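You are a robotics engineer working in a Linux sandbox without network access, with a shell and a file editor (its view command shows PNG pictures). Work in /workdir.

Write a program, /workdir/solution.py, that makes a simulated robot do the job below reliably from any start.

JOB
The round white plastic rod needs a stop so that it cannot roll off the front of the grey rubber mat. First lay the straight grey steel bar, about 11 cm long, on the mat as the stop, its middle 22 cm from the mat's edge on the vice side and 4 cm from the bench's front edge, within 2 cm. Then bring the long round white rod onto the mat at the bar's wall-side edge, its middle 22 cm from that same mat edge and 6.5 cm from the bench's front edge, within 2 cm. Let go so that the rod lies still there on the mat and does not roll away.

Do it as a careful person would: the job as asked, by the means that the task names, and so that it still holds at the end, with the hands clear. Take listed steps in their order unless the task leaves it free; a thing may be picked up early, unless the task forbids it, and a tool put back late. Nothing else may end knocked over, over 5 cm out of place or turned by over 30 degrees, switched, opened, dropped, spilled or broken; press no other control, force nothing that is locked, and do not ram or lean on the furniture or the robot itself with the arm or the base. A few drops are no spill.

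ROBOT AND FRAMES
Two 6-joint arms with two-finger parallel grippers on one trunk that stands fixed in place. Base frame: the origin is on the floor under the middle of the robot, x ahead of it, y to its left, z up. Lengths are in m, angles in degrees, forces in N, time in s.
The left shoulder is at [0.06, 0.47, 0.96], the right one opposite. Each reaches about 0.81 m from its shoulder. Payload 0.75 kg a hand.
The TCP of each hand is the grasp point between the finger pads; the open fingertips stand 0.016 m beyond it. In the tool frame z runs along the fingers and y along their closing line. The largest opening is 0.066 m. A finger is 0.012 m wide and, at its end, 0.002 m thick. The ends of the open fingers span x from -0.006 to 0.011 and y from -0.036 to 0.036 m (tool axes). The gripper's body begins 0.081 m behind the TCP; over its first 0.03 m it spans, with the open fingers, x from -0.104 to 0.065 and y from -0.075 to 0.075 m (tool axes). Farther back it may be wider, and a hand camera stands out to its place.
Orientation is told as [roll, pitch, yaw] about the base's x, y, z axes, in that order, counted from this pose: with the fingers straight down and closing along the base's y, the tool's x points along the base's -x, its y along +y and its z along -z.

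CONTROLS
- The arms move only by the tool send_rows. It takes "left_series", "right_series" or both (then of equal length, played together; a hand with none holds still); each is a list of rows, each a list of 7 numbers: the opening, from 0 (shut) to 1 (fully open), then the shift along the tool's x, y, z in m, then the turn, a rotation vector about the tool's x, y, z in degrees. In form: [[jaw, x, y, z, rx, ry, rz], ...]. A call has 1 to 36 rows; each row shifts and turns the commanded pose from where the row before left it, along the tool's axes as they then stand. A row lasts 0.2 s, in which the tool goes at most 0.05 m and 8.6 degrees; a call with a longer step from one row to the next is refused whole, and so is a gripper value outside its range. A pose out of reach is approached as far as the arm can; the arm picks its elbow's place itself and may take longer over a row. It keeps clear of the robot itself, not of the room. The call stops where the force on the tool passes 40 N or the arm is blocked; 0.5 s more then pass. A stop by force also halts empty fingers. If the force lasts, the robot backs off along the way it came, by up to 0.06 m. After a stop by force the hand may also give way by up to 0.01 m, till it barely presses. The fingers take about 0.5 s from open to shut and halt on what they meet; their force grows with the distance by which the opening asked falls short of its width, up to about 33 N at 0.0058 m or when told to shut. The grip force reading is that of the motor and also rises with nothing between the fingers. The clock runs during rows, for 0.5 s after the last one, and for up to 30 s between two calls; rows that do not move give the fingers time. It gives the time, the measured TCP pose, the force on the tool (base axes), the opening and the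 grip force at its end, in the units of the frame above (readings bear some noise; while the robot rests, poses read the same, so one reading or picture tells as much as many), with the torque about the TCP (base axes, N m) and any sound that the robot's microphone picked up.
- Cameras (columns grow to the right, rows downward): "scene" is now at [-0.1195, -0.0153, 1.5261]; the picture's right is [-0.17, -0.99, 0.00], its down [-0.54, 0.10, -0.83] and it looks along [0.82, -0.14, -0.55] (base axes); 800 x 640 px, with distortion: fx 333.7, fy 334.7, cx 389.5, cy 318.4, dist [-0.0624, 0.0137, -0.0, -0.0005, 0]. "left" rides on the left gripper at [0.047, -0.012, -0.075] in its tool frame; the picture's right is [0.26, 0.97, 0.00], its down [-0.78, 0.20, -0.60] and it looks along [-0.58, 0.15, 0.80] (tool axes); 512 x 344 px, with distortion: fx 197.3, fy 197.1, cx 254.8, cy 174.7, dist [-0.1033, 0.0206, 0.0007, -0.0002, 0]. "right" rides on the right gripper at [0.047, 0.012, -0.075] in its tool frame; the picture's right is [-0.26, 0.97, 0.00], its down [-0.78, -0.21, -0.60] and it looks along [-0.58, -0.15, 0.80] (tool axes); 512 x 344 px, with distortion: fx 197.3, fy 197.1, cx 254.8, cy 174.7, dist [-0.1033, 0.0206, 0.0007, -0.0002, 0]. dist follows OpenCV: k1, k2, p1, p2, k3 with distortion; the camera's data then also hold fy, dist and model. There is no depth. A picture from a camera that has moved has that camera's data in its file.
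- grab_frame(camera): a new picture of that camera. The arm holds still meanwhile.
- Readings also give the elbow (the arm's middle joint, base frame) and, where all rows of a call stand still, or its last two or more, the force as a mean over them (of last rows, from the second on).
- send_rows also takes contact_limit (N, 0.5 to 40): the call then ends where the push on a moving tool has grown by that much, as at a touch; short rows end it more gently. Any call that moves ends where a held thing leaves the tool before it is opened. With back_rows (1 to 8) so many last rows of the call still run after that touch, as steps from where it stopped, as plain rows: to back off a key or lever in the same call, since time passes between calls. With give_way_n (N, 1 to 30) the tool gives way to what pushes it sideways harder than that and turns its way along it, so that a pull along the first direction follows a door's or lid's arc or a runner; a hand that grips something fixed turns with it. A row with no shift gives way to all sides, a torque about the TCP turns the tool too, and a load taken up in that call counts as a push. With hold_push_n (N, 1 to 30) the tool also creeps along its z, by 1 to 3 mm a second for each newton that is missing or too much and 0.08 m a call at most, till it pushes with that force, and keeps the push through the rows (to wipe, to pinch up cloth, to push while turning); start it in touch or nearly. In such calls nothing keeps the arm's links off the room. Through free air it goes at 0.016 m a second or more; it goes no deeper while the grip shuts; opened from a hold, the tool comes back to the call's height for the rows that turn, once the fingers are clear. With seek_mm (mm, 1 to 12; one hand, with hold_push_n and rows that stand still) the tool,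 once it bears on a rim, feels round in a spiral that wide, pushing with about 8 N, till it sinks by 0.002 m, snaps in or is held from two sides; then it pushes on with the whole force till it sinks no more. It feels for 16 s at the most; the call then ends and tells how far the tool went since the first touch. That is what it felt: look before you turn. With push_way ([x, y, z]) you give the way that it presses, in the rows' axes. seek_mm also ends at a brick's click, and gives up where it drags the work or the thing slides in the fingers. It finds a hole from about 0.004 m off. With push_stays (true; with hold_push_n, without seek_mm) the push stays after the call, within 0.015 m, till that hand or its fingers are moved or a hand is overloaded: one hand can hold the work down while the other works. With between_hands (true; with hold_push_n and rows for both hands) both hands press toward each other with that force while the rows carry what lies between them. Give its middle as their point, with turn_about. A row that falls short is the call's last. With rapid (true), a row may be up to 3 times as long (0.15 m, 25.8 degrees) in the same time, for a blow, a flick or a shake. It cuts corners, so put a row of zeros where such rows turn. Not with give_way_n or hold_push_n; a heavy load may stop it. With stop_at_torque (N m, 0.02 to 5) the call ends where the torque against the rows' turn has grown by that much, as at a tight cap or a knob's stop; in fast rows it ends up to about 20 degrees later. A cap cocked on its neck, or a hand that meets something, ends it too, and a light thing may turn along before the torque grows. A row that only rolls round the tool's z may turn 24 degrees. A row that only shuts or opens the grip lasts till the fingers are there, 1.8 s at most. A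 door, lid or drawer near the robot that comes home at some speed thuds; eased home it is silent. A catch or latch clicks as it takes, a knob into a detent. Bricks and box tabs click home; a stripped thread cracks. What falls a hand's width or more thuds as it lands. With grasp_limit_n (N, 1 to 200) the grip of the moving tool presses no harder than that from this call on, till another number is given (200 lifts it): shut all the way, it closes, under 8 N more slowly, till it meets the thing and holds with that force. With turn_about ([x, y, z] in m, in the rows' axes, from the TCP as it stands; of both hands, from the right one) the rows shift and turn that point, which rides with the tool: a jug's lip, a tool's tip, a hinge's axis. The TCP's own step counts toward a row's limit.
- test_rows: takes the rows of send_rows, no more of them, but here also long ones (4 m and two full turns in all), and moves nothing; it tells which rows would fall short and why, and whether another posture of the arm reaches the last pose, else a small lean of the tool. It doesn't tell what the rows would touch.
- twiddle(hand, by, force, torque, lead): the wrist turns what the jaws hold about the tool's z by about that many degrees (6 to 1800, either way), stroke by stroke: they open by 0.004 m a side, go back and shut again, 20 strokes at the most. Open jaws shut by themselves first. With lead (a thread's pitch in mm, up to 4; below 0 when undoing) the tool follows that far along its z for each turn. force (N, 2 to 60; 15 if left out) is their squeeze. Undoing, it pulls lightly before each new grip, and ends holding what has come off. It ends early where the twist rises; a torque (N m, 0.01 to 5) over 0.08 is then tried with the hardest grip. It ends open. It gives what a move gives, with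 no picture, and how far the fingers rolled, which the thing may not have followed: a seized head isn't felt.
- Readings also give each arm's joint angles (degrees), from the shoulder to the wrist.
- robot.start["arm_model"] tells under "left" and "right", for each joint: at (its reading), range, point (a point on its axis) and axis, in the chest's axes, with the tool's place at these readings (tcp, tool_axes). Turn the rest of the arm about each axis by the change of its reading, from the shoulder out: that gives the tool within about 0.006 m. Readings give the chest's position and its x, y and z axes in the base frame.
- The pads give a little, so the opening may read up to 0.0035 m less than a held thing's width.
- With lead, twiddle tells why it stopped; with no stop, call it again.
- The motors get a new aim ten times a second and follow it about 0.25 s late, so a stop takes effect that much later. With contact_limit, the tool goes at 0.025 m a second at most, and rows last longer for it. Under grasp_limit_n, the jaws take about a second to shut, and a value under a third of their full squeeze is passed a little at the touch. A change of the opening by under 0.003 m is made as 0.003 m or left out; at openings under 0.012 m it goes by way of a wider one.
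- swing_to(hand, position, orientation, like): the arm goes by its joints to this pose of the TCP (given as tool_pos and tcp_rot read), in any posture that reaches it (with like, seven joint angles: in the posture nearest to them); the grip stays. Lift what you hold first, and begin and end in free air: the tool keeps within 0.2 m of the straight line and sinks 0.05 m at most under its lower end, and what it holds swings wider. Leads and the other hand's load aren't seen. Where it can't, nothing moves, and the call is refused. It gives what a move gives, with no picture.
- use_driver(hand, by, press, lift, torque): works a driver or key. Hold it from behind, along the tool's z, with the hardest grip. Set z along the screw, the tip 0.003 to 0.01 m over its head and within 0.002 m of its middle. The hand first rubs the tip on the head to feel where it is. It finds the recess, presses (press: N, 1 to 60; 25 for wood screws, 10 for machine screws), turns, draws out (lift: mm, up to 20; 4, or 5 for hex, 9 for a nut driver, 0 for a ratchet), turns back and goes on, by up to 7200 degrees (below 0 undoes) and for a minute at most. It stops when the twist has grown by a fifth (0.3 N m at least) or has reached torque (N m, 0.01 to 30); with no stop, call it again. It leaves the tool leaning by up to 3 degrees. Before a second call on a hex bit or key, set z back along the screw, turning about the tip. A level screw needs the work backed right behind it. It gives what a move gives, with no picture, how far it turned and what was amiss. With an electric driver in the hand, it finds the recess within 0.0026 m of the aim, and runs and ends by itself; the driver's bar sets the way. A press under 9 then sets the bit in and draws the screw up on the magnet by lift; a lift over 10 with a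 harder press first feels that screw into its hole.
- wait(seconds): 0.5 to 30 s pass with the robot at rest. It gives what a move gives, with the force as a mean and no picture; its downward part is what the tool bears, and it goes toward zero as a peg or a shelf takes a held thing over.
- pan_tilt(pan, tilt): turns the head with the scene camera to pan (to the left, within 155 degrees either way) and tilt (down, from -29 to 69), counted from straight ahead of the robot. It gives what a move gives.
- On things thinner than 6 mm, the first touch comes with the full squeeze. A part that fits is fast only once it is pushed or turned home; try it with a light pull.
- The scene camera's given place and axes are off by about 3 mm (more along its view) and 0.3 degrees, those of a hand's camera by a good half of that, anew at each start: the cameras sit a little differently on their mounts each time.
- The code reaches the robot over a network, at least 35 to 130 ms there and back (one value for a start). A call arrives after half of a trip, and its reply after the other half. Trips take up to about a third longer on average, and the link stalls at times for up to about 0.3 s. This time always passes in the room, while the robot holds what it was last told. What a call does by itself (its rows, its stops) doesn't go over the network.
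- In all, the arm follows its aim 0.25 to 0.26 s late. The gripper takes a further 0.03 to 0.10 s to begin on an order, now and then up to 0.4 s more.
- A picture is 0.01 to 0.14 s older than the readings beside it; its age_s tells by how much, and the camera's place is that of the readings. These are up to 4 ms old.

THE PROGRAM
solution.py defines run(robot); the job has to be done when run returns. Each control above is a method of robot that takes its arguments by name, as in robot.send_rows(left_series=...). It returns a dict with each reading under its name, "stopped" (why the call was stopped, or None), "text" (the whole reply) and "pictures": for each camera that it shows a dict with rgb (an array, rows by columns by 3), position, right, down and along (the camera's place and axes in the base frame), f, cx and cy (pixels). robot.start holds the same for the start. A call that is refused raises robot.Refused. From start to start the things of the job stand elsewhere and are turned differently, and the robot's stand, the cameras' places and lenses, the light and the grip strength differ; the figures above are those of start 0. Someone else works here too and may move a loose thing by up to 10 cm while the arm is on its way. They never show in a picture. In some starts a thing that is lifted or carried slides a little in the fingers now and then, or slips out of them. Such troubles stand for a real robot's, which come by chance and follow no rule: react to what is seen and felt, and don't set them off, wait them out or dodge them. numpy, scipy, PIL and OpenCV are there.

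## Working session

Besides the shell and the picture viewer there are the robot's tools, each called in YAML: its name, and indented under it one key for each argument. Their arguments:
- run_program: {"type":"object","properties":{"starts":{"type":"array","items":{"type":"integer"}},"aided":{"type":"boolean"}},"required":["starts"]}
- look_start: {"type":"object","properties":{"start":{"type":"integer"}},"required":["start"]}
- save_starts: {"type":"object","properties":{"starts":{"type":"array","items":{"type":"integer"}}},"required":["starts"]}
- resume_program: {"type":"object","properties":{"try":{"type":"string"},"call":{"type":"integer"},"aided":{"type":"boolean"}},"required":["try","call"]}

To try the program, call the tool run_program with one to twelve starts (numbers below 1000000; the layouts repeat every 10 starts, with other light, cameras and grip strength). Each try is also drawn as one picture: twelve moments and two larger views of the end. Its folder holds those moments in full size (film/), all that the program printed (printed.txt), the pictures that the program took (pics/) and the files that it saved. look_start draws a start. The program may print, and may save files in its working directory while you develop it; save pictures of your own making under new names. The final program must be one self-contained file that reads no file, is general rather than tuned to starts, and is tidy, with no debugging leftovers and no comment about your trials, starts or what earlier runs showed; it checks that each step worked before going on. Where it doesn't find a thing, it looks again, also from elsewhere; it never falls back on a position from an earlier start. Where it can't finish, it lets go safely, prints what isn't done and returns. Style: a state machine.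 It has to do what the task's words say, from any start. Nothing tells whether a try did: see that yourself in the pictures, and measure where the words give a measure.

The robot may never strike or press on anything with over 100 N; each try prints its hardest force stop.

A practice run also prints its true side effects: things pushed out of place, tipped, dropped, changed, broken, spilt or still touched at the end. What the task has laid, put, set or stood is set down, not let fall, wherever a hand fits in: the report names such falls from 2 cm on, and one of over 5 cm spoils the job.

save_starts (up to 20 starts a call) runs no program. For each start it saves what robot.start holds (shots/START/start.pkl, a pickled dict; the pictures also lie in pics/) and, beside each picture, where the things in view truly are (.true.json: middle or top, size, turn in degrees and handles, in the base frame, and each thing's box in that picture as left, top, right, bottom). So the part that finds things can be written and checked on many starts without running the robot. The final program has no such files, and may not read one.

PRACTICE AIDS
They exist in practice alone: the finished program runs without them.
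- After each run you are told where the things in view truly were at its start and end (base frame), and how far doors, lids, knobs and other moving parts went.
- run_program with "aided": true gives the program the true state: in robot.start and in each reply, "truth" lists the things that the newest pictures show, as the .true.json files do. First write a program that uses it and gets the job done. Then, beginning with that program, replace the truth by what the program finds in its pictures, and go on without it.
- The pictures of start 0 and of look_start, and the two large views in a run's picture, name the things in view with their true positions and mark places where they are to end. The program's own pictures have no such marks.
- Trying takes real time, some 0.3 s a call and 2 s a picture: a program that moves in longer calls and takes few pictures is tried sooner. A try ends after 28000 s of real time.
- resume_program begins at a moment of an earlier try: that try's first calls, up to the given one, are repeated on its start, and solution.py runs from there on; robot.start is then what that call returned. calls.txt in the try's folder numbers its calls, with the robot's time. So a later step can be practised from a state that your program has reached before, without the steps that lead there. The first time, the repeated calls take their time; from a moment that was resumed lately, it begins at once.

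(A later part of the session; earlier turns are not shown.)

View /workdir/pics/m_a.png

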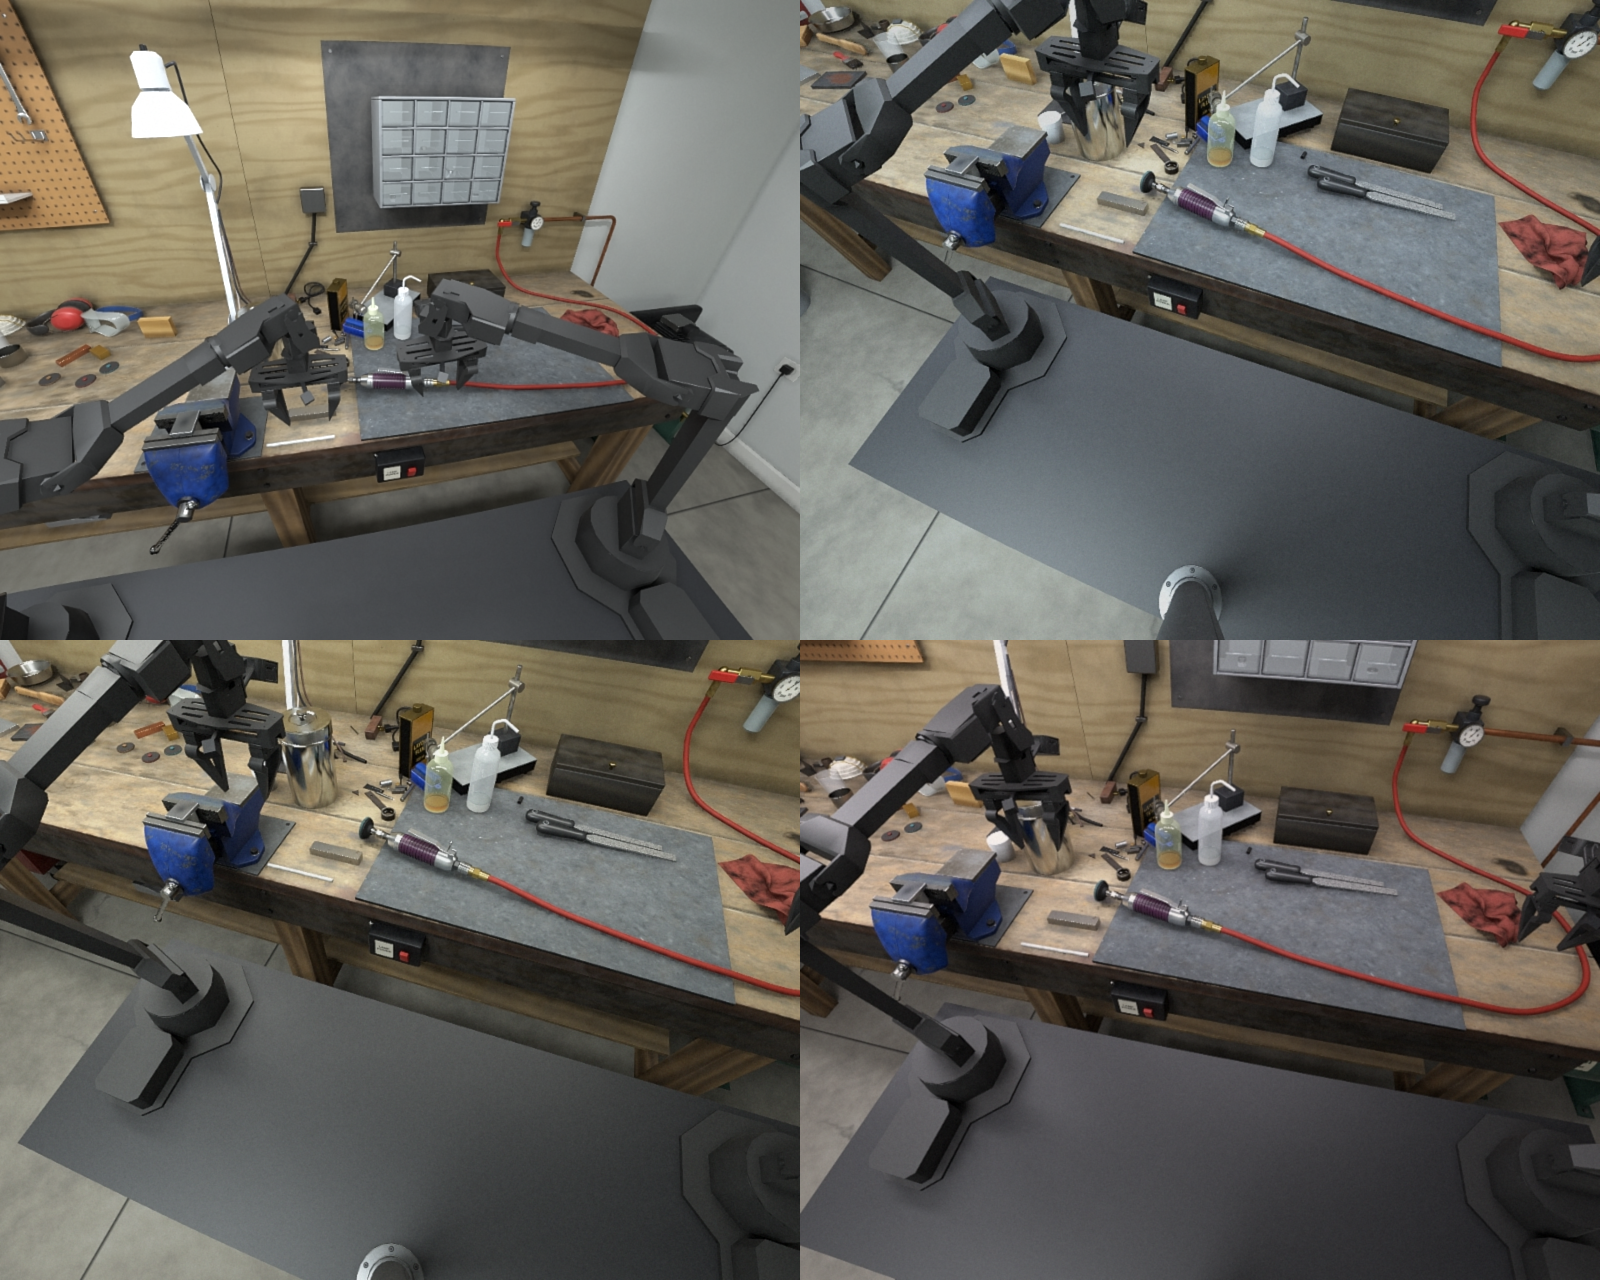

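View /workdir/pics/m_b.png

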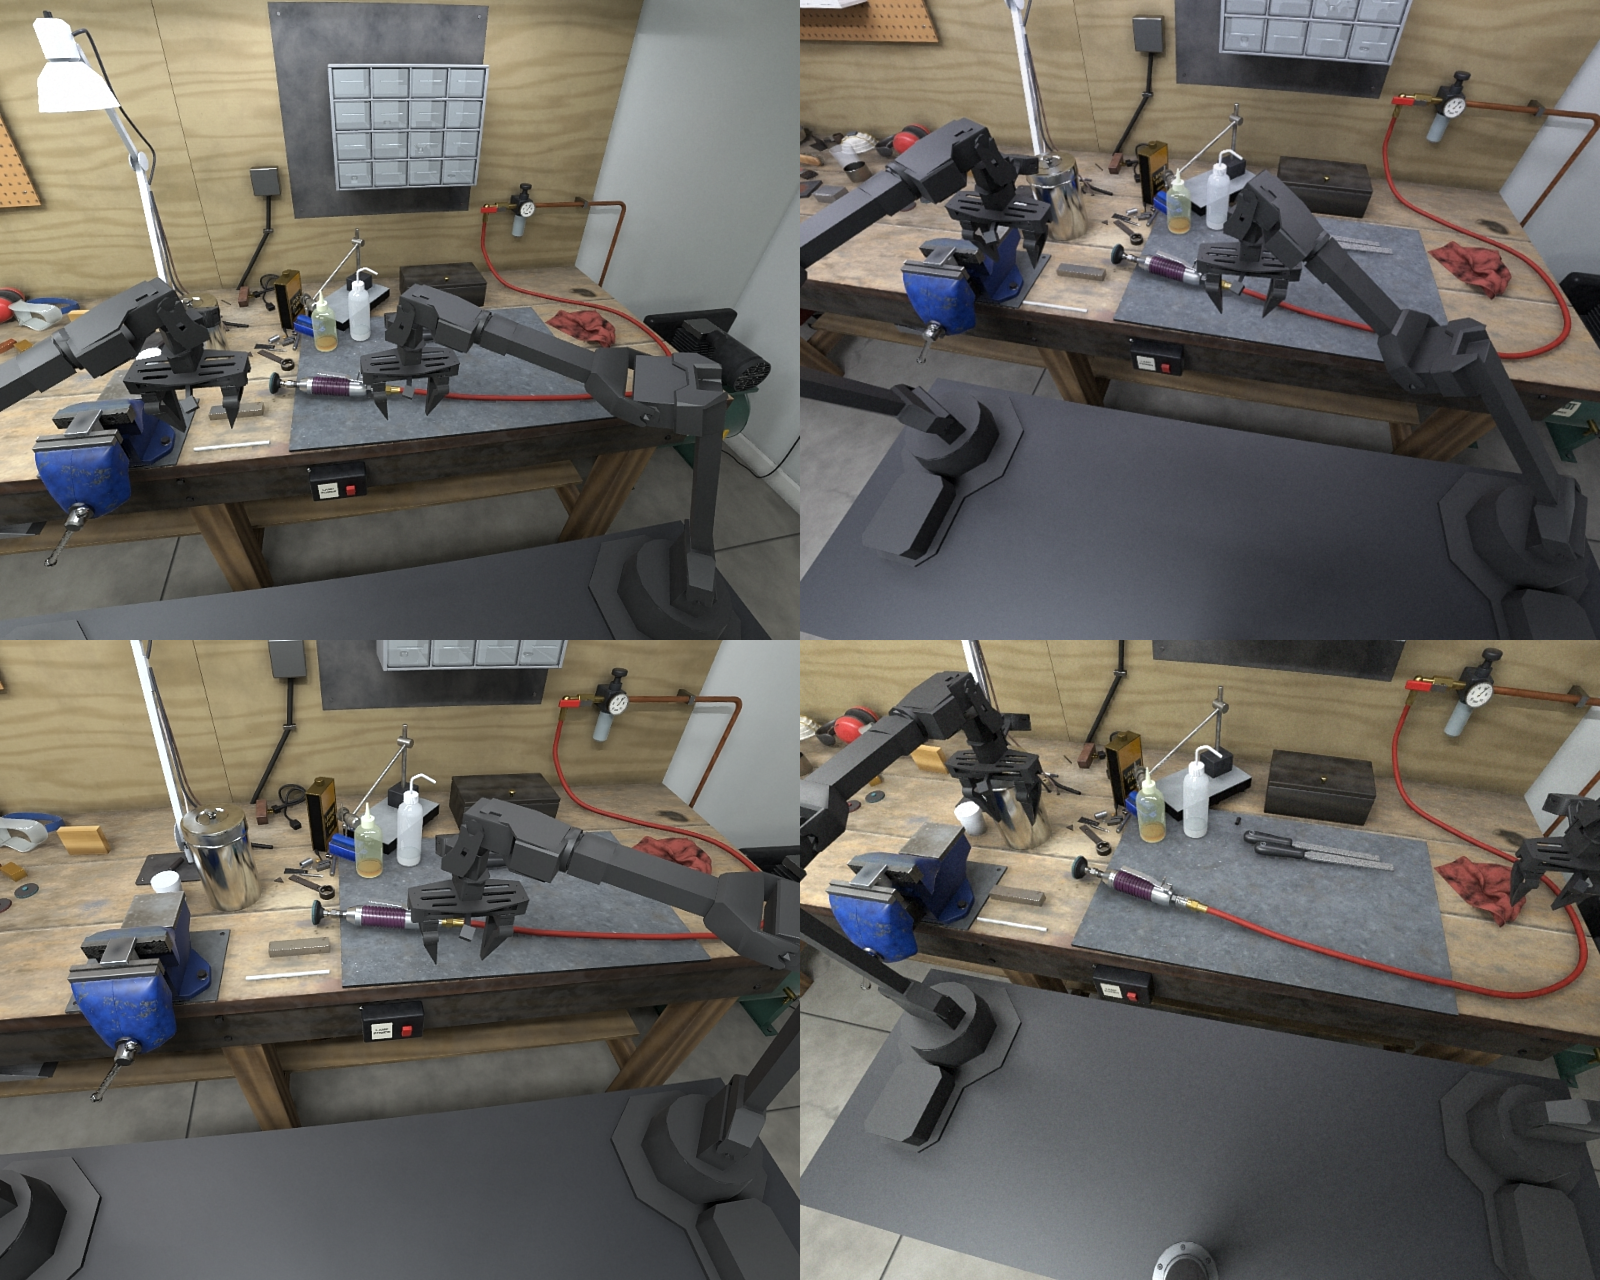

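```bash
mkdir -p /workdir/dev && cd /workdir && cat > dev/base.py <<'EOF'
import time, pickle
import numpy as np, cv2
from scipy.spatial.transform import Rotation as Rot
R0=np.diag([-1.,1,-1])
def rpy2R(r): return Rot.from_euler('xyz',r,degrees=True).as_matrix()@R0
def R2rpy(R): return Rot.from_matrix(R@R0).as_euler('xyz',degrees=True)
class Rec:
    def __init__(s,robot):
        s.r=robot; s.log=[('start',{},robot.start)]; s.last=robot.start; s.start=robot.start
        s.cmd={h:(np.array(robot.start[h+'_tool_pos']),rpy2R(robot.start[h+'_tcp_rot'])) for h in('left','right')}
        s.jaw={'left':1.,'right':1.}
    def call(s,name,**k):
        t=time.time(); o=getattr(s.r,name)(**k); s.log.append((name,k,o))
        if 'left_tool_pos' in o: s.last=o
        print('#',len(s.log)-1,name,'real %.1f'%(time.time()-t),'t',o.get('time'),'stopped',o.get('stopped'),'pics',list(o.get('pictures',{})))
        return o
    def save(s): pickle.dump(s.log,open('log.pkl','wb'))
    def move(s,h,p=None,R=None,jaw=None,step=0.03,rest=2,**k):
        p0,Ra=s.cmd[h]; p=p0 if p is None else np.array(p,float); R=Ra if R is None else R
        if jaw is not None: s.jaw[h]=jaw
        rv=Rot.from_matrix(Ra.T@R).as_rotvec()
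        n=max(1,int(np.ceil(max(np.linalg.norm(p-p0)/step,np.degrees(np.linalg.norm(rv))/7))))
        rows=[];Rc=Ra
        for i in range(n):
            rows.append([s.jaw[h],*map(float,Rc.T@(p-p0)/n),*map(float,np.degrees(rv)/n)]); Rc=Rc@Rot.from_rotvec(rv/n).as_matrix()
        rows+=[[s.jaw[h],0,0,0,0,0,0]]*rest
        o=s.call('send_rows',**{h+'_series':rows},**k); s.cmd[h]=(p,R)
        print('   cmd',p.round(4),R2rpy(R).round(1),'got',o[h+'_tool_pos'],o[h+'_tcp_rot'],'d',((np.array(o[h+'_tool_pos'])-p)*1000).round(1),'F',o[h+'_contact_force'],'w',o[h+'_grip_width'],o[h+'_grasp_force'],'q',o[h+'_joint angles'])
        return o
def truth(o,name):
    t=o['truth']; t=t['things'] if isinstance(t,dict) else t
    for x in t:
        if x['name']==name: return x
EOF
cat dev/base.py > solution.py; cat >> solution.py <<'EOF'
def run(robot):
    r=Rec(robot)
    try:
        print(robot.start.keys()); print([a for a in dir(robot) if not a.startswith('_')])
        bar=np.array(truth(robot.start,'tarnished steel bar')['centre']); rod=np.array(truth(robot.start,'long white rod')['centre'])
        o=r.move('left'); print(o['text']); print(o.keys())
        r.move('left'); r.move('left')
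        o=r.call('pan_tilt',pan=15,tilt=50); print(o['text'])
        o=r.call('grab_frame',camera='scene'); print(o.keys(), o['text'])
        R=rpy2R([0,0,-90])
        o=r.call('test_rows',left_series=[[1,-0.5,0,0,0,0,0]]); print(o)
        r.move('left',[bar[0],bar[1],1.12],R)
        for z in (1.05,1.0,0.97,0.95):
            r.move('left',[bar[0],bar[1],z],R); r.call('grab_frame',camera='left')
        r.move('left',jaw=0.55); r.call('grab_frame',camera='left')
        r.move('left',jaw=0.); r.call('grab_frame',camera='left'); r.call('grab_frame',camera='scene')
        r.move('left',[0.34,0.1,0.97],R,jaw=0.3); r.call('grab_frame',camera='left')
        for i in range(14):
            o=r.move('left',[0.34,0.1,0.935-0.004*i],R)
        r.call('grab_frame',camera='left'); r.call('grab_frame',camera='scene')
        for i in range(6):
            o=r.move('left',[0.34,0.1,0.887+0.004*i],R)
        r.move('left',[0.34,0.1,0.94],R)
        o=r.move('left',[0.34,0.1,0.88],R,step=0.004,contact_limit=3); print(o['text'])
        r.move('left');r.move('left',[0.34,0.1,0.95],R)
    finally: r.save()
EOF
```

```text
(no output)
```

run_program:
  starts: [1]
  aided: true

```text
start 1: the program ran to its end; ended at 49 s after 48 calls; force stops 0; side effects: none; picture: runs/002_start1/film.png
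truly, at the start (base frame, m): tarnished steel bar middle [0.423, 0.394, 0.889], turned -90.0 degrees; rubber bench mat top [0.375, 0.04, 0.888], turned -90.0 degrees; long white rod middle [0.323, 0.42, 0.884], turned -90.0 degrees; air hose middle [0.586, -0.411, 0.905]; red shop rag middle [0.617, -0.525, 0.891], its own corners [[0.518, -0.524, 0.882], [0.564, -0.55, 0.881], [0.716, -0.607, 0.883], [0.674, -0.412, 0.881]], 52% lying open; throttle lever middle [0.451, 0.201, 0.942], turned to -0.0 degrees (shut 0.0, open 10.0); throttle safety catch middle [0.443, 0.163, 0.948], turned to -0.0 degrees (shut 0.0, open 65.0); air die grinder middle [0.452, 0.207, 0.912], turned -12.0 degrees; grinder spindle middle [0.481, 0.336, 0.909], turned to 0.0 degrees (shut 0.0, open 360.0); fine buffing disc middle [0.485, 0.357, 0.909], turned -12.0 degrees; coupler locking sleeve middle [0.434, 0.124, 0.908], slid to -0.0 (shut 0.0, open 0.005); aluminium workpiece middle [0.28, 0.635, 1.023], turned -90.0 degrees; air hose coupler middle [0.43, 0.103, 0.908], turned -12.0 degrees; oil bottle nozzle cap middle [0.643, 0.238, 1.03], turned -90.0 degrees; vice jaw middle [0.268, 0.638, 0.955], slid to -0.0004 (shut -0.036, open 0.07); rag can lid middle [0.599, 0.54, 1.064], turned -90.0 degrees
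truly, at the end (base frame, m): tarnished steel bar middle [0.423, 0.394, 0.889], turned -90.0 degrees; rubber bench mat top [0.375, 0.04, 0.888], turned -90.0 degrees; long white rod middle [0.323, 0.42, 0.884], turned -90.0 degrees; air hose coupler middle [0.43, 0.103, 0.908], turned -12.0 degrees; coupler locking sleeve middle [0.434, 0.124, 0.908], slid to -0.0 (shut 0.0, open 0.005); throttle lever middle [0.451, 0.201, 0.942], turned to -0.0 degrees (shut 0.0, open 10.0); air die grinder middle [0.452, 0.207, 0.912], turned -12.0 degrees; air hose middle [0.586, -0.411, 0.905]; lamp power switch middle [0.279, 0.2, 0.767], turned to 14.0 degrees (shut -14.0, open 14.0); rubber bench mat middle [0.531, -0.045, 0.884], turned -91.0 degrees; red shop rag middle [0.617, -0.525, 0.891], its own corners [[0.518, -0.524, 0.882], [0.564, -0.55, 0.881], [0.716, -0.607, 0.883], [0.674, -0.412, 0.881]], 52% lying open; grinder spindle middle [0.481, 0.336, 0.909], turned to 0.0 degrees (shut 0.0, open 360.0); fine buffing disc middle [0.485, 0.357, 0.909], turned -12.0 degrees; oil bottle nozzle cap middle [0.643, 0.238, 1.03], turned -90.0 degrees; wash bottle middle [0.676, 0.143, 0.969], turned -90.0 degrees; steel bushing middle [0.575, 0.338, 0.888], turned -90.0 degrees
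truly, parts that move: throttle lever turns from 0 (shut) to 10 (open) degrees: -0 at the start, -0 to -0 on the way, -0 at the end; throttle safety catch turns from 0 (shut) to 65 (open) degrees: -0 at the start, -0 to -0 on the way, -0 at the end; grinder spindle turns from 0 (shut) to 360 (open) degrees: 0 at the start, 0 to 0 on the way, 0 at the end; coupler locking sleeve slides from 0 (shut) to 5 (open) mm: -0 at the start, -0 to -0 on the way, -0 at the end; vice jaw slides from -36 (shut) to 70 (open) mm: -0.4 at the start, -0.4 to -0.4 on the way, -0.4 at the end; lamp power switch turns from -14 (shut) to 14 (open) degrees: 14 at the start, 14 to 14 on the way, 14 at the end
ped None pics []
   cmd [0.34  0.1   0.903] [  0.   0. -90.] got [0.3412, 0.0996, 0.9054] [0.5, -0.3, -90.1] d [ 1.2 -0.4  2.4] F [-8.3, 10.4, 1.9] w 0.0198 0.0 q [52.9, 25.0, 0.0, 84.8, -0.3, 69.7, -37.2]
# 44 send_rows real 0.8 t 43.5 stopped None pics []
   cmd [0.34  0.1   0.907] [  0.   0. -90.] got [0.34, 0.1013, 0.9059] [0.0, 0.3, -90.1] d [ 0.   1.3 -1.1] F [-10.3, 12.5, -2.0] w 0.0201 0.1 q [52.9, 25.1, 0.0, 84.5, -0.3, 70.7, -37.2]
# 45 send_rows real 0.4 t 44.9 stopped None pics []
   cmd [0.34 0.1  0.94] [  0.   0. -90.] got [0.3401, 0.1034, 0.9232] [-1.1, 1.9, -90.0] d [  0.1   3.4 -16.8] F [-1.2, 1.2, -8.1] w 0.0201 0.1 q [52.8, 25.1, 0.0, 81.1, -0.3, 76.1, -37.2]
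# 46 send_rows real 0.3 t 45.9 stopped stopped in row 2 (left hand): the force on the tool changed by as much as was asked; the commanded pose now lies on the row's line, as far along as the tool got pics []
   cmd [0.34 0.1  0.88] [  0.   0. -90.] got [0.3411, 0.1017, 0.9232] [-0.8, 1.5, -90.0] d [ 1.1  1.7 43.2] F [5.7, -7.3, 3.9] w 0.0201 0.1 q [52.8, 25.1, 0.0, 81.1, -0.3, 75.5, -37.2]
time: 45.9
left_tool_pos: [0.3411, 0.1017, 0.9232]
left_tcp_rot: [-0.8, 1.5, -90.0]
left_contact_force: [5.7, -7.3, 3.9]
left_torque: [0.34, 0.15, -0.01]
left_grip_width: 0.0201
left_grasp_force: 0.1
left_joint angles: [52.8, 25.1, 0.0, 81.1, -0.3, 75.5, -37.2]
left_elbow: [0.1691, 0.326, 1.2069]
right_tool_pos: [0.396, -0.4694, 1.0368]
right_tcp_rot: [-0.1, 0.3, 0.1]
right_contact_force: [-1.5, -0.6, -1.0]
right_torque: [-0.01, -0.06, 0.01]
right_grip_width: 0.066
right_grasp_force: 0.1
right_joint angles: [0.2, -4.1, 0.0, 99.2, -0.1, 85.2, 0.1]
right_elbow: [0.0979, -0.47, 1.263]
left joints allow a turn about the tool's z of: [130.0, -210.0]
chest position: [0.0001, -0.0, 0.9599]
chest axes: [[1.0, 0.0, 0.0], [0.0, 1.0, 0.0], [0.0, 0.0, 1.0]]
head pan, tilt: [15.1, 50.1]
stopped in row 2 (left hand): the force on the tool changed by as much as was asked; the commanded pose now lies on the row's line, as far along as the tool got
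# 47 send_rows real 0.3 t 47.0 stopped None pics []
   cmd [0.34 0.1  0.88] [  0.   0. -90.] got [0.341, 0.1017, 0.9194] [-0.6, 1.2, -90.0] d [ 1.   1.7 39.4] F [7.3, -9.1, 1.1] w 0.0201 0.1 q [52.8, 25.1, 0.0, 81.9, -0.3, 74.4, -37.2]
# 48 send_rows real 0.4 t 48.5 stopped None pics []
   cmd [0.34 0.1  0.95] [  0.   0. -90.] got [0.3417, 0.1013, 0.9805] [-1.1, 2.0, -89.9] d [ 1.7  1.3 30.5] F [-0.4, 0.2, -8.2] w 0.0201 0.0 q [52.8, 23.4, 0.0, 72.7, -0.3, 86.3, -37.2]
```

```bash
cd /workdir; ls runs runs/002_start1 runs/002_start1/pics; cut -c1-260 runs/002_start1/printed.txt | grep -v "^left_\|^right_\|^chest" | head -130
```

```text
runs:
002_start1

runs/002_start1:
calls.txt
film
film.png
log.pkl
pics
printed.txt
solution.py

runs/002_start1/pics:
000_left.json
000_left.png
000_right.json
000_right.png
000_scene.json
000_scene.png
005_scene.json
005_scene.png
010_left.json
010_left.png
012_left.json
012_left.png
014_left.json
014_left.png
016_left.json
016_left.png
019_left.json
019_left.png
021_left.json
021_left.png
022_scene.json
022_scene.png
024_left.json
024_left.png
042_left.json
042_left.png
043_scene.json
043_scene.png
dict_keys(['stopped', 'text', 'time', 'left_tool_pos', 'left_tcp_rot', 'left_contact_force', 'left_torque', 'left_grip_width', 'left_grasp_force', 'left_joint angles', 'left_elbow', 'right_tool_pos', 'right_tcp_rot', 'right_contact_force', 'right_torque', 'rig
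['Refused', 'start']
# 1 send_rows real 0.4 t 1.2 stopped None pics []
   cmd [0.286  0.3059 1.1701] [0.3 0.4 0. ] got [0.2859, 0.3058, 1.1701] [0.3, 0.4, -0.1] d [-0.1 -0.1  0. ] F [-0.5, 1.7, -2.3] w 0.066 0.1 q [36.0, -11.3, 0.0, 81.0, 0.0, 110.8, 35.9]
time: 1.2
left joints allow a turn about the tool's z of: [210.0, -130.0]
head pan, tilt: [20.4, 59.3]
dict_keys(['stopped', 'text', 'time', 'left_tool_pos', 'left_tcp_rot', 'left_contact_force', 'left_mean force', 'left_torque', 'left_grip_width', 'left_grasp_force', 'left_joint angles', 'left_elbow', 'right_tool_pos', 'right_tcp_rot', 'right_contact_force', '
# 2 send_rows real 0.3 t 2.3 stopped None pics []
   cmd [0.286  0.3059 1.1701] [0.3 0.4 0. ] got [0.2859, 0.3057, 1.1701] [0.4, 0.4, -0.1] d [-0.1 -0.2  0. ] F [-0.7, 2.5, -2.0] w 0.066 0.0 q [36.1, -11.3, 0.0, 81.0, 0.0, 110.8, 35.9]
# 3 send_rows real 0.3 t 3.5 stopped None pics []
   cmd [0.286  0.3059 1.1701] [0.3 0.4 0. ] got [0.2859, 0.3057, 1.1702] [0.4, 0.4, -0.1] d [-0.1 -0.2  0.1] F [-0.8, 1.5, -2.1] w 0.066 0.1 q [36.1, -11.3, 0.0, 81.0, 0.0, 110.8, 35.9]
# 4 pan_tilt real 0.3 t 4.6 stopped None pics []
time: 4.6
head pan, tilt: [15.1, 50.1]
# 5 grab_frame real 0.9 t None stopped None pics ['scene']
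dict_keys(['stopped', 'text', 'taken', 'truth', 'pictures']) taken
# 6 test_rows real 0.1 t None stopped None pics []
{'stopped': None, 'text': 'left hand would fall short: row 1 (row 1: joint 5 at its end (1 is at the shoulder); short by 0.318 m and 0.0 degrees; no clear posture reaches the last pose from here)', 'left hand would fall short': 'row 1 (row 1: joint 5 at its en
# 7 send_rows real 1.0 t 8.4 stopped None pics []
   cmd [0.423 0.394 1.12 ] [  0.   0. -90.] got [0.42, 0.3946, 1.1198] [-0.4, 0.0, -89.7] d [-3.   0.6 -0.2] F [-12.8, 2.4, -9.1] w 0.066 0.1 q [11.8, 3.2, 0.0, 74.7, 0.1, 102.5, -78.0]
# 8 send_rows real 0.4 t 9.9 stopped None pics []
   cmd [0.423 0.394 1.05 ] [  0.   0. -90.] got [0.425, 0.3942, 1.0431] [-0.9, 0.1, -89.7] d [ 2.   0.2 -6.9] F [13.9, -1.5, 5.7] w 0.066 0.1 q [11.7, 3.2, 0.0, 89.4, 0.1, 88.3, -78.1]
# 9 grab_frame real 0.7 t None stopped None pics ['left']
# 10 send_rows real 0.4 t 11.3 stopped None pics []
   cmd [0.423 0.394 1.   ] [  0.   0. -90.] got [0.425, 0.3923, 1.0032] [0.5, -0.2, -89.8] d [ 2.  -1.7  3.2] F [2.5, 0.0, 6.5] w 0.066 0.0 q [12.0, 3.2, 0.0, 97.0, 0.1, 79.3, -77.9]
# 11 grab_frame real 0.3 t None stopped None pics ['left']
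# 12 send_rows real 0.4 t 12.8 stopped None pics []
   cmd [0.423 0.394 0.97 ] [  0.   0. -90.] got [0.4245, 0.393, 0.975] [0.5, -0.2, -89.7] d [ 1.5 -1.   5. ] F [0.6, -0.5, 6.2] w 0.066 0.1 q [11.9, 4.2, 0.0, 101.3, 0.1, 74.0, -77.9]
# 13 grab_frame real 0.3 t None stopped None pics ['left']
# 14 send_rows real 0.4 t 14.0 stopped None pics []
   cmd [0.423 0.394 0.95 ] [  0.   0. -90.] got [0.4246, 0.393, 0.9549] [0.5, -0.2, -89.7] d [ 1.6 -1.   4.9] F [2.5, -0.4, 5.8] w 0.066 0.1 q [11.9, 5.4, 0.0, 103.7, 0.1, 70.4, -77.9]
# 15 grab_frame real 0.3 t None stopped None pics ['left']
# 16 send_rows real 0.4 t 15.4 stopped None pics []
   cmd [0.423 0.394 0.95 ] [  0.   0. -90.] got [0.4246, 0.3931, 0.9544] [0.4, -0.2, -90.0] d [ 1.6 -0.9  4.4] F [-2.1, 1.3, 2.3] w 0.036 0.0 q [11.9, 5.5, 0.0, 103.8, 0.1, 70.4, -78.2]
# 17 grab_frame real 0.6 t None stopped None pics ['left']
# 18 send_rows real 0.4 t 16.8 stopped None pics []
   cmd [0.423 0.394 0.95 ] [  0.   0. -90.] got [0.4246, 0.3932, 0.9526] [0.1, -0.2, -90.0] d [ 1.6 -0.8  2.6] F [3.4, -1.2, 3.8] w 0.0 18.5 q [11.8, 5.7, 0.0, 103.8, 0.2, 70.3, -78.3]
# 19 grab_frame real 0.3 t None stopped None pics ['left']
# 20 grab_frame real 0.8 t None stopped None pics ['scene']
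# 21 send_rows real 0.9 t 20.1 stopped None pics []
   cmd [0.34 0.1  0.97] [  0.   0. -90.] got [0.3401, 0.1029, 0.9692] [0.1, 0.3, -90.0] d [ 0.1  2.9 -0.8] F [-10.8, 14.5, -4.2] w 0.0201 0.1 q [52.8, 21.7, 0.0, 77.4, -0.2, 81.0, -37.3]
# 22 grab_frame real 0.4 t None stopped None pics ['left']
# 23 send_rows real 0.4 t 21.5 stopped None pics []
   cmd [0.34  0.1   0.935] [  0.   0. -90.] got [0.3412, 0.0998, 0.9393] [0.4, -0.1, -90.0] d [ 1.2 -0.2  4.3] F [3.9, -2.3, 6.0] w 0.0201 0.0 q [52.9, 23.2, 0.0, 80.9, -0.3, 75.6, -37.1]
# 24 send_rows real 0.3 t 22.6 stopped None pics []
   cmd [0.34  0.1   0.931] [  0.   0. -90.] got [0.341, 0.1001, 0.9349] [0.3, 0.0, -90.0] d [1.  0.1 3.9] F [2.2, -2.5, 5.9] w 0.0201 0.0 q [52.9, 23.4, 0.0, 81.5, -0.3, 74.9, -37.1]
# 25 send_rows real 0.6 t 23.8 stopped None pics []
   cmd [0.34  0.1   0.927] [  0.   0. -90.] got [0.3411, 0.0997, 0.931] [0.3, -0.1, -90.0] d [ 1.1 -0.3  4. ] F [1.2, -2.1, 5.3] w 0.0201 0.1 q [52.9, 23.7, 0.0, 81.8, -0.3, 74.3, -37.1]
# 26 send_rows real 0.3 t 25.0 stopped None pics []
   cmd [0.34  0.1   0.923] [  0.   0. -90.] got [0.341, 0.0999, 0.9263] [0.4, -0.1, -90.0] d [ 1.  -0.1  3.3] F [0.8, -2.4, 6.5] w 0.0201 0.1 q [52.9, 23.9, 0.0, 82.4, -0.3, 73.5, -37.1]
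# 27 send_rows real 0.3 t 26.2 stopped None pics []
   cmd [0.34  0.1   0.919] [  0.   0. -90.] got [0.341, 0.1002, 0.9229] [0.3, -0.1, -90.0] d [1.  0.2 3.9] F [1.4, -2.5, 6.8] w 0.0201 0.1 q [52.9, 24.0, 0.0, 82.8, -0.3, 72.9, -37.1]
# 28 send_rows real 0.3 t 27.3 stopped None pics []
   cmd [0.34  0.1   0.915] [  0.   0. -90.] got [0.341, 0.0999, 0.9178] [0.3, 0.0, -90.0] d [ 1.  -0.1  2.8] F [1.6, -4.0, 5.5] w 0.0201 0.0 q [52.9, 24.4, 0.0, 83.3, -0.3, 72.2, -37.1]
# 29 send_rows real 0.3 t 28.4 stopped None pics []
   cmd [0.34  0.1   0.911] [  0.   0. -90.] got [0.3413, 0.0996, 0.9147] [0.4, -0.1, -90.0] d [ 1.3 -0.4  3.7] F [2.3, -3.0, 5.7] w 0.0201 0.0 q [52.9, 24.7, 0.0, 83.5, -0.3, 71.6, -37.1]
# 30 send_rows real 0.6 t 29.6 stopped None pics []
   cmd [0.34  0.1   0.907] [  0.   0. -90.] got [0.3413, 0.0997, 0.9098] [0.3, 0.0, -90.0] d [ 1.3 -0.3  2.8] F [1.4, -0.9, 5.1] w 0.0201 0.0 q [52.9, 25.0, 0.0, 83.9, -0.3, 71.0, -37.1]
# 31 send_rows real 0.3 t 30.8 stopped None pics []
   cmd [0.34  0.1   0.903] [  0.   0. -90.] got [0.3412, 0.0998, 0.907] [0.4, -0.1, -90.0] d [ 1.2 -0.2  4. ] F [2.1, -3.1, 6.2] w 0.0201 0.2 q [52.9, 25.1, 0.0, 84.4, -0.3, 70.3, -37.1]
# 32 send_rows real 0.4 t 31.9 stopped None pics []
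   cmd [0.34  0.1   0.899] [  0.   0. -90.] got [0.3417, 0.0996, 0.9052] [0.4, -0.1, -90.1] d [ 1.7 -0.4  6.2] F [2.3, -4.2, 12.8] w 0.0205 1.1 q [52.9, 25.2, 0.0, 84.5, -0.4, 70.0, -37.1]
# 33 send_rows real 0.5 t 33.0 stopped None pics []
   cmd [0.34  0.1   0.895] [  0.   0. -90.] got [0.3421, 0.0995, 0.9052] [0.5, -0.1, -90.2] d [ 2.1 -0.5 10.2] F [0.1, -1.1, 17.1] w 0.0208 2.2 q [52.9, 25.2, 0.0, 84.5, -0.4, 69.9, -37.2]
# 34 send_rows real 0.5 t 34.2 stopped None pics []
   cmd [0.34  0.1   0.891] [  0.   0. -90.] got [0.3421, 0.0996, 0.9051] [0.7, -0.4, -90.2] d [ 2.1 -0.4 14.1] F [1.3, -0.5, 23.2] w 0.0211 2.5 q [52.8, 25.0, 0.0, 84.8, -0.4, 69.5, -37.3]
# 35 send_rows real 0.9 t 35.3 stopped None pics []
   cmd [0.34  0.1   0.887] [  0.   0. -90.] got [0.3423, 0.0996, 0.905] [0.9, -0.6, -90.2] d [ 2.3 -0.4 18. ] F [-0.4, 0.6, 27.2] w 0.0217 3.5 q [52.8, 24.9, 0.0, 85.0, -0.4, 69.1, -37.3]
# 36 send_rows real 0.5 t 36.5 stopped None pics []
   cmd [0.34  0.1   0.883] [  0.   0. -90.] got [0.3424, 0.0997, 0.9051] [1.1, -0.9, -90.3] d [ 2.4 -0.3 22.1] F [-1.1, 0.5, 33.0] w 0.0217 4.5 q [52.8, 24.6, 0.0, 85.4, -0.4, 68.6, -37.4]
# 37 grab_frame real 0.4 t None stopped None pics ['left']
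# 38 grab_frame real 1.0 t None stopped None pics ['scene']
# 39 send_rows real 0.5 t 37.8 stopped None pics []
   cmd [0.34  0.1   0.887] [  0.   0. -90.] got [0.3423, 0.0997, 0.9051] [1.1, -0.9, -90.3] d [ 2.3 -0.3 18.1] F [-5.5, 7.0, 24.8] w 0.0217 3.4 q [52.8, 24.6, 0.0, 85.5, -0.3, 68.6, -37.4]
# 40 send_rows real 0.5 t 38.9 stopped None pics []
   cmd [0.34  0.1   0.891] [  0.   0. -90.] got [0.3419, 0.0997, 0.9052] [1.0, -0.9, -90.3] d [ 1.9 -0.3 14.2] F [-5.9, 7.9, 17.2] w 0.0211 2.3 q [52.8, 24.6, 0.0, 85.5, -0.3, 68.7, -37.4]
# 41 send_rows real 0.5 t 40.1 stopped None pics []
   cmd [0.34  0.1   0.895] [  0.   0. -90.] got [0.3415, 0.0997, 0.9054] [0.9, -0.8, -90.3] d [ 1.5 -0.3 10.4] F [-8.9, 11.0, 11.9] w 0.0205 1.4 q [52.9, 24.6, 0.0, 85.4, -0.3, 68.8, -37.4]
# 42 send_rows real 0.5 t 41.2 stopped None pics []
   cmd [0.34  0.1   0.899] [  0.   0. -90.] got [0.3413, 0.0996, 0.9054] [0.6, -0.5, -90.2] d [ 1.3 -0.4  6.4] F [-8.6, 11.8, 5.5] w 0.0201 0.0 q [52.9, 24.9, 0.0, 84.9, -0.3, 69.4, -37.3]
# 43 send_rows real 0.5 t 42.4 stopped None pics []
   cmd [0.34  0.1   0.903] [  0.   0. -90.] got [0.3412, 0.0996, 0.9054] [0.5, -0.3, -90.1] d [ 1.2 -0.4  2.4] F [-8.3, 10.4, 1.9] w 0.0198 0.0 q [52.9, 25.0, 0.0, 84.8, -0.3, 69.7, -37.2]
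# 44 send_rows real 0.8 t 43.5 stopped None pics []
   cmd [0.34  0.1   0.907] [  0.   0. -90.] got [0.34, 0.1013, 0.9059] [0.0, 0.3, -90.1] d [ 0.   1.3 -1.1] F [-10.3, 12.5, -2.0] w 0.0201 0.1 q [52.9, 25.1, 0.0, 84.5, -0.3, 70.7, -37.2]
# 45 send_rows real 0.4 t 44.9 stopped None pics []
   cmd [0.34 0.1  0.94] [  0.   0. -90.] got [0.3401, 0.1034, 0.9232] [-1.1, 1.9, -90.0] d [  0.1   3.4 -16.8] F [-1.2, 1.2, -8.1] w 0.0201 0.1 q [52.8, 25.1, 0.0, 81.1, -0.3, 76.1, -37.2]
# 46 send_rows real 0.3 t 45.9 stopped stopped in row 2 (left hand): the force on the tool changed by as much as was asked; the commanded pose now lies on the row's line, as far along as the tool got pics []
   cmd [0.34 0.1  0.88] [  0.   0. -90.] got [0.3411, 0.1017, 0.9232] [-0.8, 1.5, -90.0] d [ 1.1  1.7 43.2] F [5.7, -7.3, 3.9] w 0.0201 0.1 q [52.8, 25.1, 0.0, 81.1, -0.3, 75.5, -37.2]
time: 45.9
left joints allow a turn about the tool's z of: [130.0, -210.0]
head pan, tilt: [15.1, 50.1]
stopped in row 2 (left hand): the force on the tool changed by as much as was asked; the commanded pose now lies on the row's line, as far along as the tool got
# 47 send_rows real 0.3 t 47.0 stopped None pics []
   cmd [0.34 0.1  0.88] [  0.   0. -90.] got [0.341, 0.1017, 0.9194] [-0.6, 1.2, -90.0] d [ 1.   1.7 39.4] F [7.3, -9.1, 1.1] w 0.0201 0.1 q [52.8, 25.1, 0.0, 81.9, -0.3, 74.4, -37.2]
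# 48 send_rows real 0.4 t 48.5 stopped None pics []
   cmd [0.34 0.1  0.95] [  0.   0. -90.] got [0.3417, 0.1013, 0.9805] [-1.1, 2.0, -89.9] d [ 1.7  1.3 30.5] F [-0.4, 0.2, -8.2] w 0.0201 0.0 q [52.8, 23.4, 0.0, 72.7, -0.3, 86.3, -37.2]
```

View /workdir/runs/002_start1/film.png

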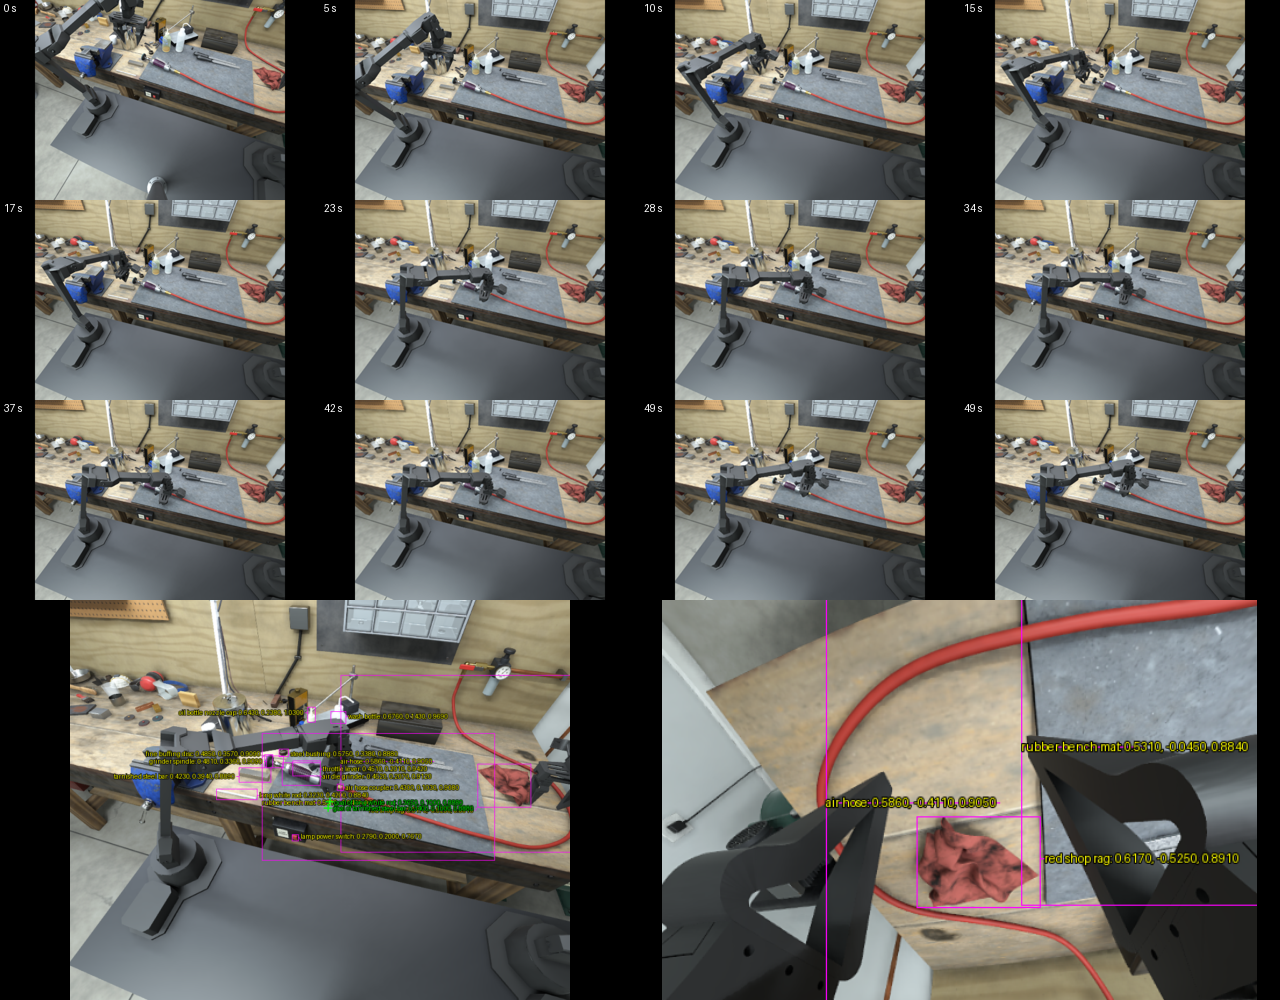

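```bash
cd /workdir; cat > dev/mont.py <<'EOF'
import sys
from PIL import Image, ImageDraw
def mont(files,out,cols=3,scale=1.0):
    ims=[Image.open(f).convert('RGB') if isinstance(f,str) else Image.fromarray(f) for f in files]
    ims=[i.resize((int(i.width*scale),int(i.height*scale)),Image.LANCZOS) for i in ims]
    w=max(i.width for i in ims);h=max(i.height for i in ims)
    M=Image.new('RGB',(w*cols,h*((len(ims)+cols-1)//cols)))
    for k,i in enumerate(ims):
        if isinstance(files[k],str): ImageDraw.Draw(i).text((3,3),'/'.join(files[k].split('/')[-3::2]),fill=(255,255,0))
        M.paste(i,((k%cols)*w,(k//cols)*h))
    M.save(out)
if __name__=='__main__': mont(sys.argv[4:],sys.argv[1],int(sys.argv[2]),float(sys.argv[3]))
EOF
python3 dev/mont.py pics/m.png 3 1 runs/002_start1/pics/0[1-4]*_left.png
```

```text
(no output)
```

View /workdir/pics/m.png

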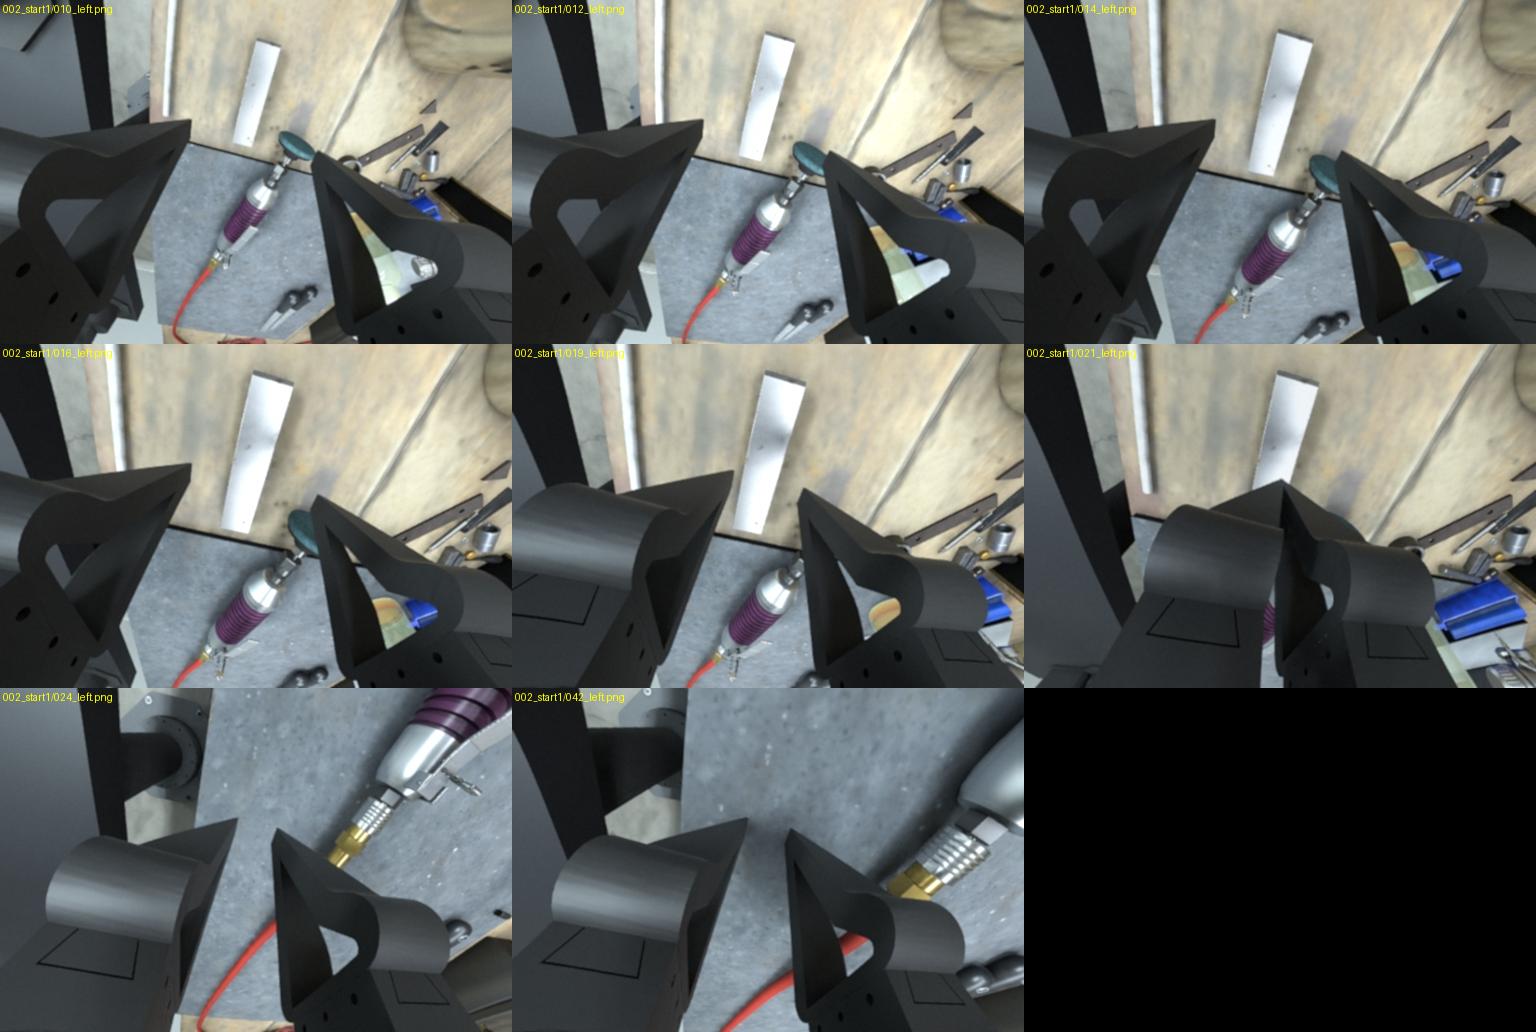

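```bash
cd /workdir; cat > dev/vis.py <<'EOF'
import numpy as np, cv2, pickle, json
from PIL import Image
def proj(c,P):
    P=np.asarray(P,float); R=np.array([c['right'],c['down'],c['along']]); q=(P-c['position'])@R.T
    x=q[...,0]/q[...,2];y=q[...,1]/q[...,2];k1,k2,p1,p2,k3=c['dist'];r2=x*x+y*y
    g=1+k1*r2+k2*r2*r2+k3*r2**3
    return np.stack([c['f']*(x*g+2*p1*x*y+p2*(r2+2*x*x))+c['cx'],c['fy']*(y*g+p1*(r2+2*y*y)+2*p2*x*y)+c['cy']],-1)
def boxedges(t):
    c=np.array(t['centre']);s=np.array(t['size'])/2;a=np.radians(t['yaw'])
    if 'foot_top_z' in t: c[2]=np.mean(t['foot_top_z'])
    R=np.array([[np.cos(a),-np.sin(a),0],[np.sin(a),np.cos(a),0],[0,0,1]])
    V=np.array([[i,j,k] for i in(-1,1) for j in(-1,1) for k in(-1,1)])
    return [(c+R@(V[i]*s),c+R@(V[j]*s)) for i in range(8) for j in range(i) if abs(V[i]-V[j]).sum()==2]
def draw(img,c,edges,col,S=1):
    for a,b in edges:
        P=np.linspace(a,b,20); ok=(P-c['position'])@c['along']>0.3*np.linalg.norm(P-c['position'],axis=1)
        if ok.sum()<2: continue
        uv=(proj(c,P[ok])+.5)*S-.5
        cv2.polylines(img,[np.round(uv*16).astype(np.int32)],False,col,1,cv2.LINE_AA,4)
def up(c,S): return cv2.resize(c['rgb'],None,fx=S,fy=S,interpolation=cv2.INTER_CUBIC)
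def things(o):
    t=o['truth']; t=t['things'] if isinstance(t,dict) else t
    return {x['name']:x for x in t}
def ortho(c,z,x0,x1,y0,y1,res):
    X,Y=np.meshgrid(np.arange(x1,x0,-res),np.arange(y1,y0,-res),indexing='ij')
    uv=proj(c,np.stack([X,Y,np.full_like(X,z)],-1)).astype(np.float32)
    return cv2.remap(c['rgb'],uv[...,0],uv[...,1],cv2.INTER_CUBIC)
EOF
cat > /tmp/a.py <<'EOF'
import sys; sys.path.insert(0,'dev')
from vis import *; from mont import mont
L=pickle.load(open('runs/002_start1/log.pkl','rb'))
T=things(L[0][2])
E=boxedges(T['tarnished steel bar'])+boxedges(T['long white rod'])+boxedges(dict(centre=[0.531,-0.045,0.884],size=[.712,.465,.008],yaw=-91))+[(np.array([.3,-.3,.88]),np.array([.3,.6,.88]))]
ims=[]
for i in (9,15,37):
    c=L[i][2]['pictures']['left']; im=up(c,1.6); draw(im,c,E,(255,0,0),1.6); ims.append(im)
c=L[5][2]['pictures']['scene']; im=up(c,3); draw(im,c,E,(255,0,0),3); ims.append(im[650:1200,600:1420].copy())
mont(ims,'pics/m.png',2)
print(L[15][2]['truth'])
EOF
python3 /tmp/a.py | cut -c1-600
```

```text
[{'name': 'tarnished steel bar', 'centre': [0.423, 0.394, 0.889], 'size': [0.115, 0.025, 0.019], 'yaw': -90.0, 'tilt': 0, 'foot_top_z': [0.88, 0.899]}, {'name': 'rubber bench mat', 'top': [0.375, 0.04, 0.888], 'size': [0.44, 0.12], 'yaw': -90.0}, {'name': 'long white rod', 'centre': [0.323, 0.42, 0.884], 'size': [0.152, 0.008, 0.008], 'yaw': -90.0, 'tilt': 0, 'foot_top_z': [0.88, 0.888]}, {'name': 'fine buffing disc', 'centre': [0.485, 0.357, 0.909], 'size': [0.05, 0.05, 0.011], 'yaw': -12.0, 'tilt': 90, 'foot_top_z': [0.884, 0.934]}, {'name': 'grinder spindle', 'centre': [0.481, 0.336, 0.909]
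```

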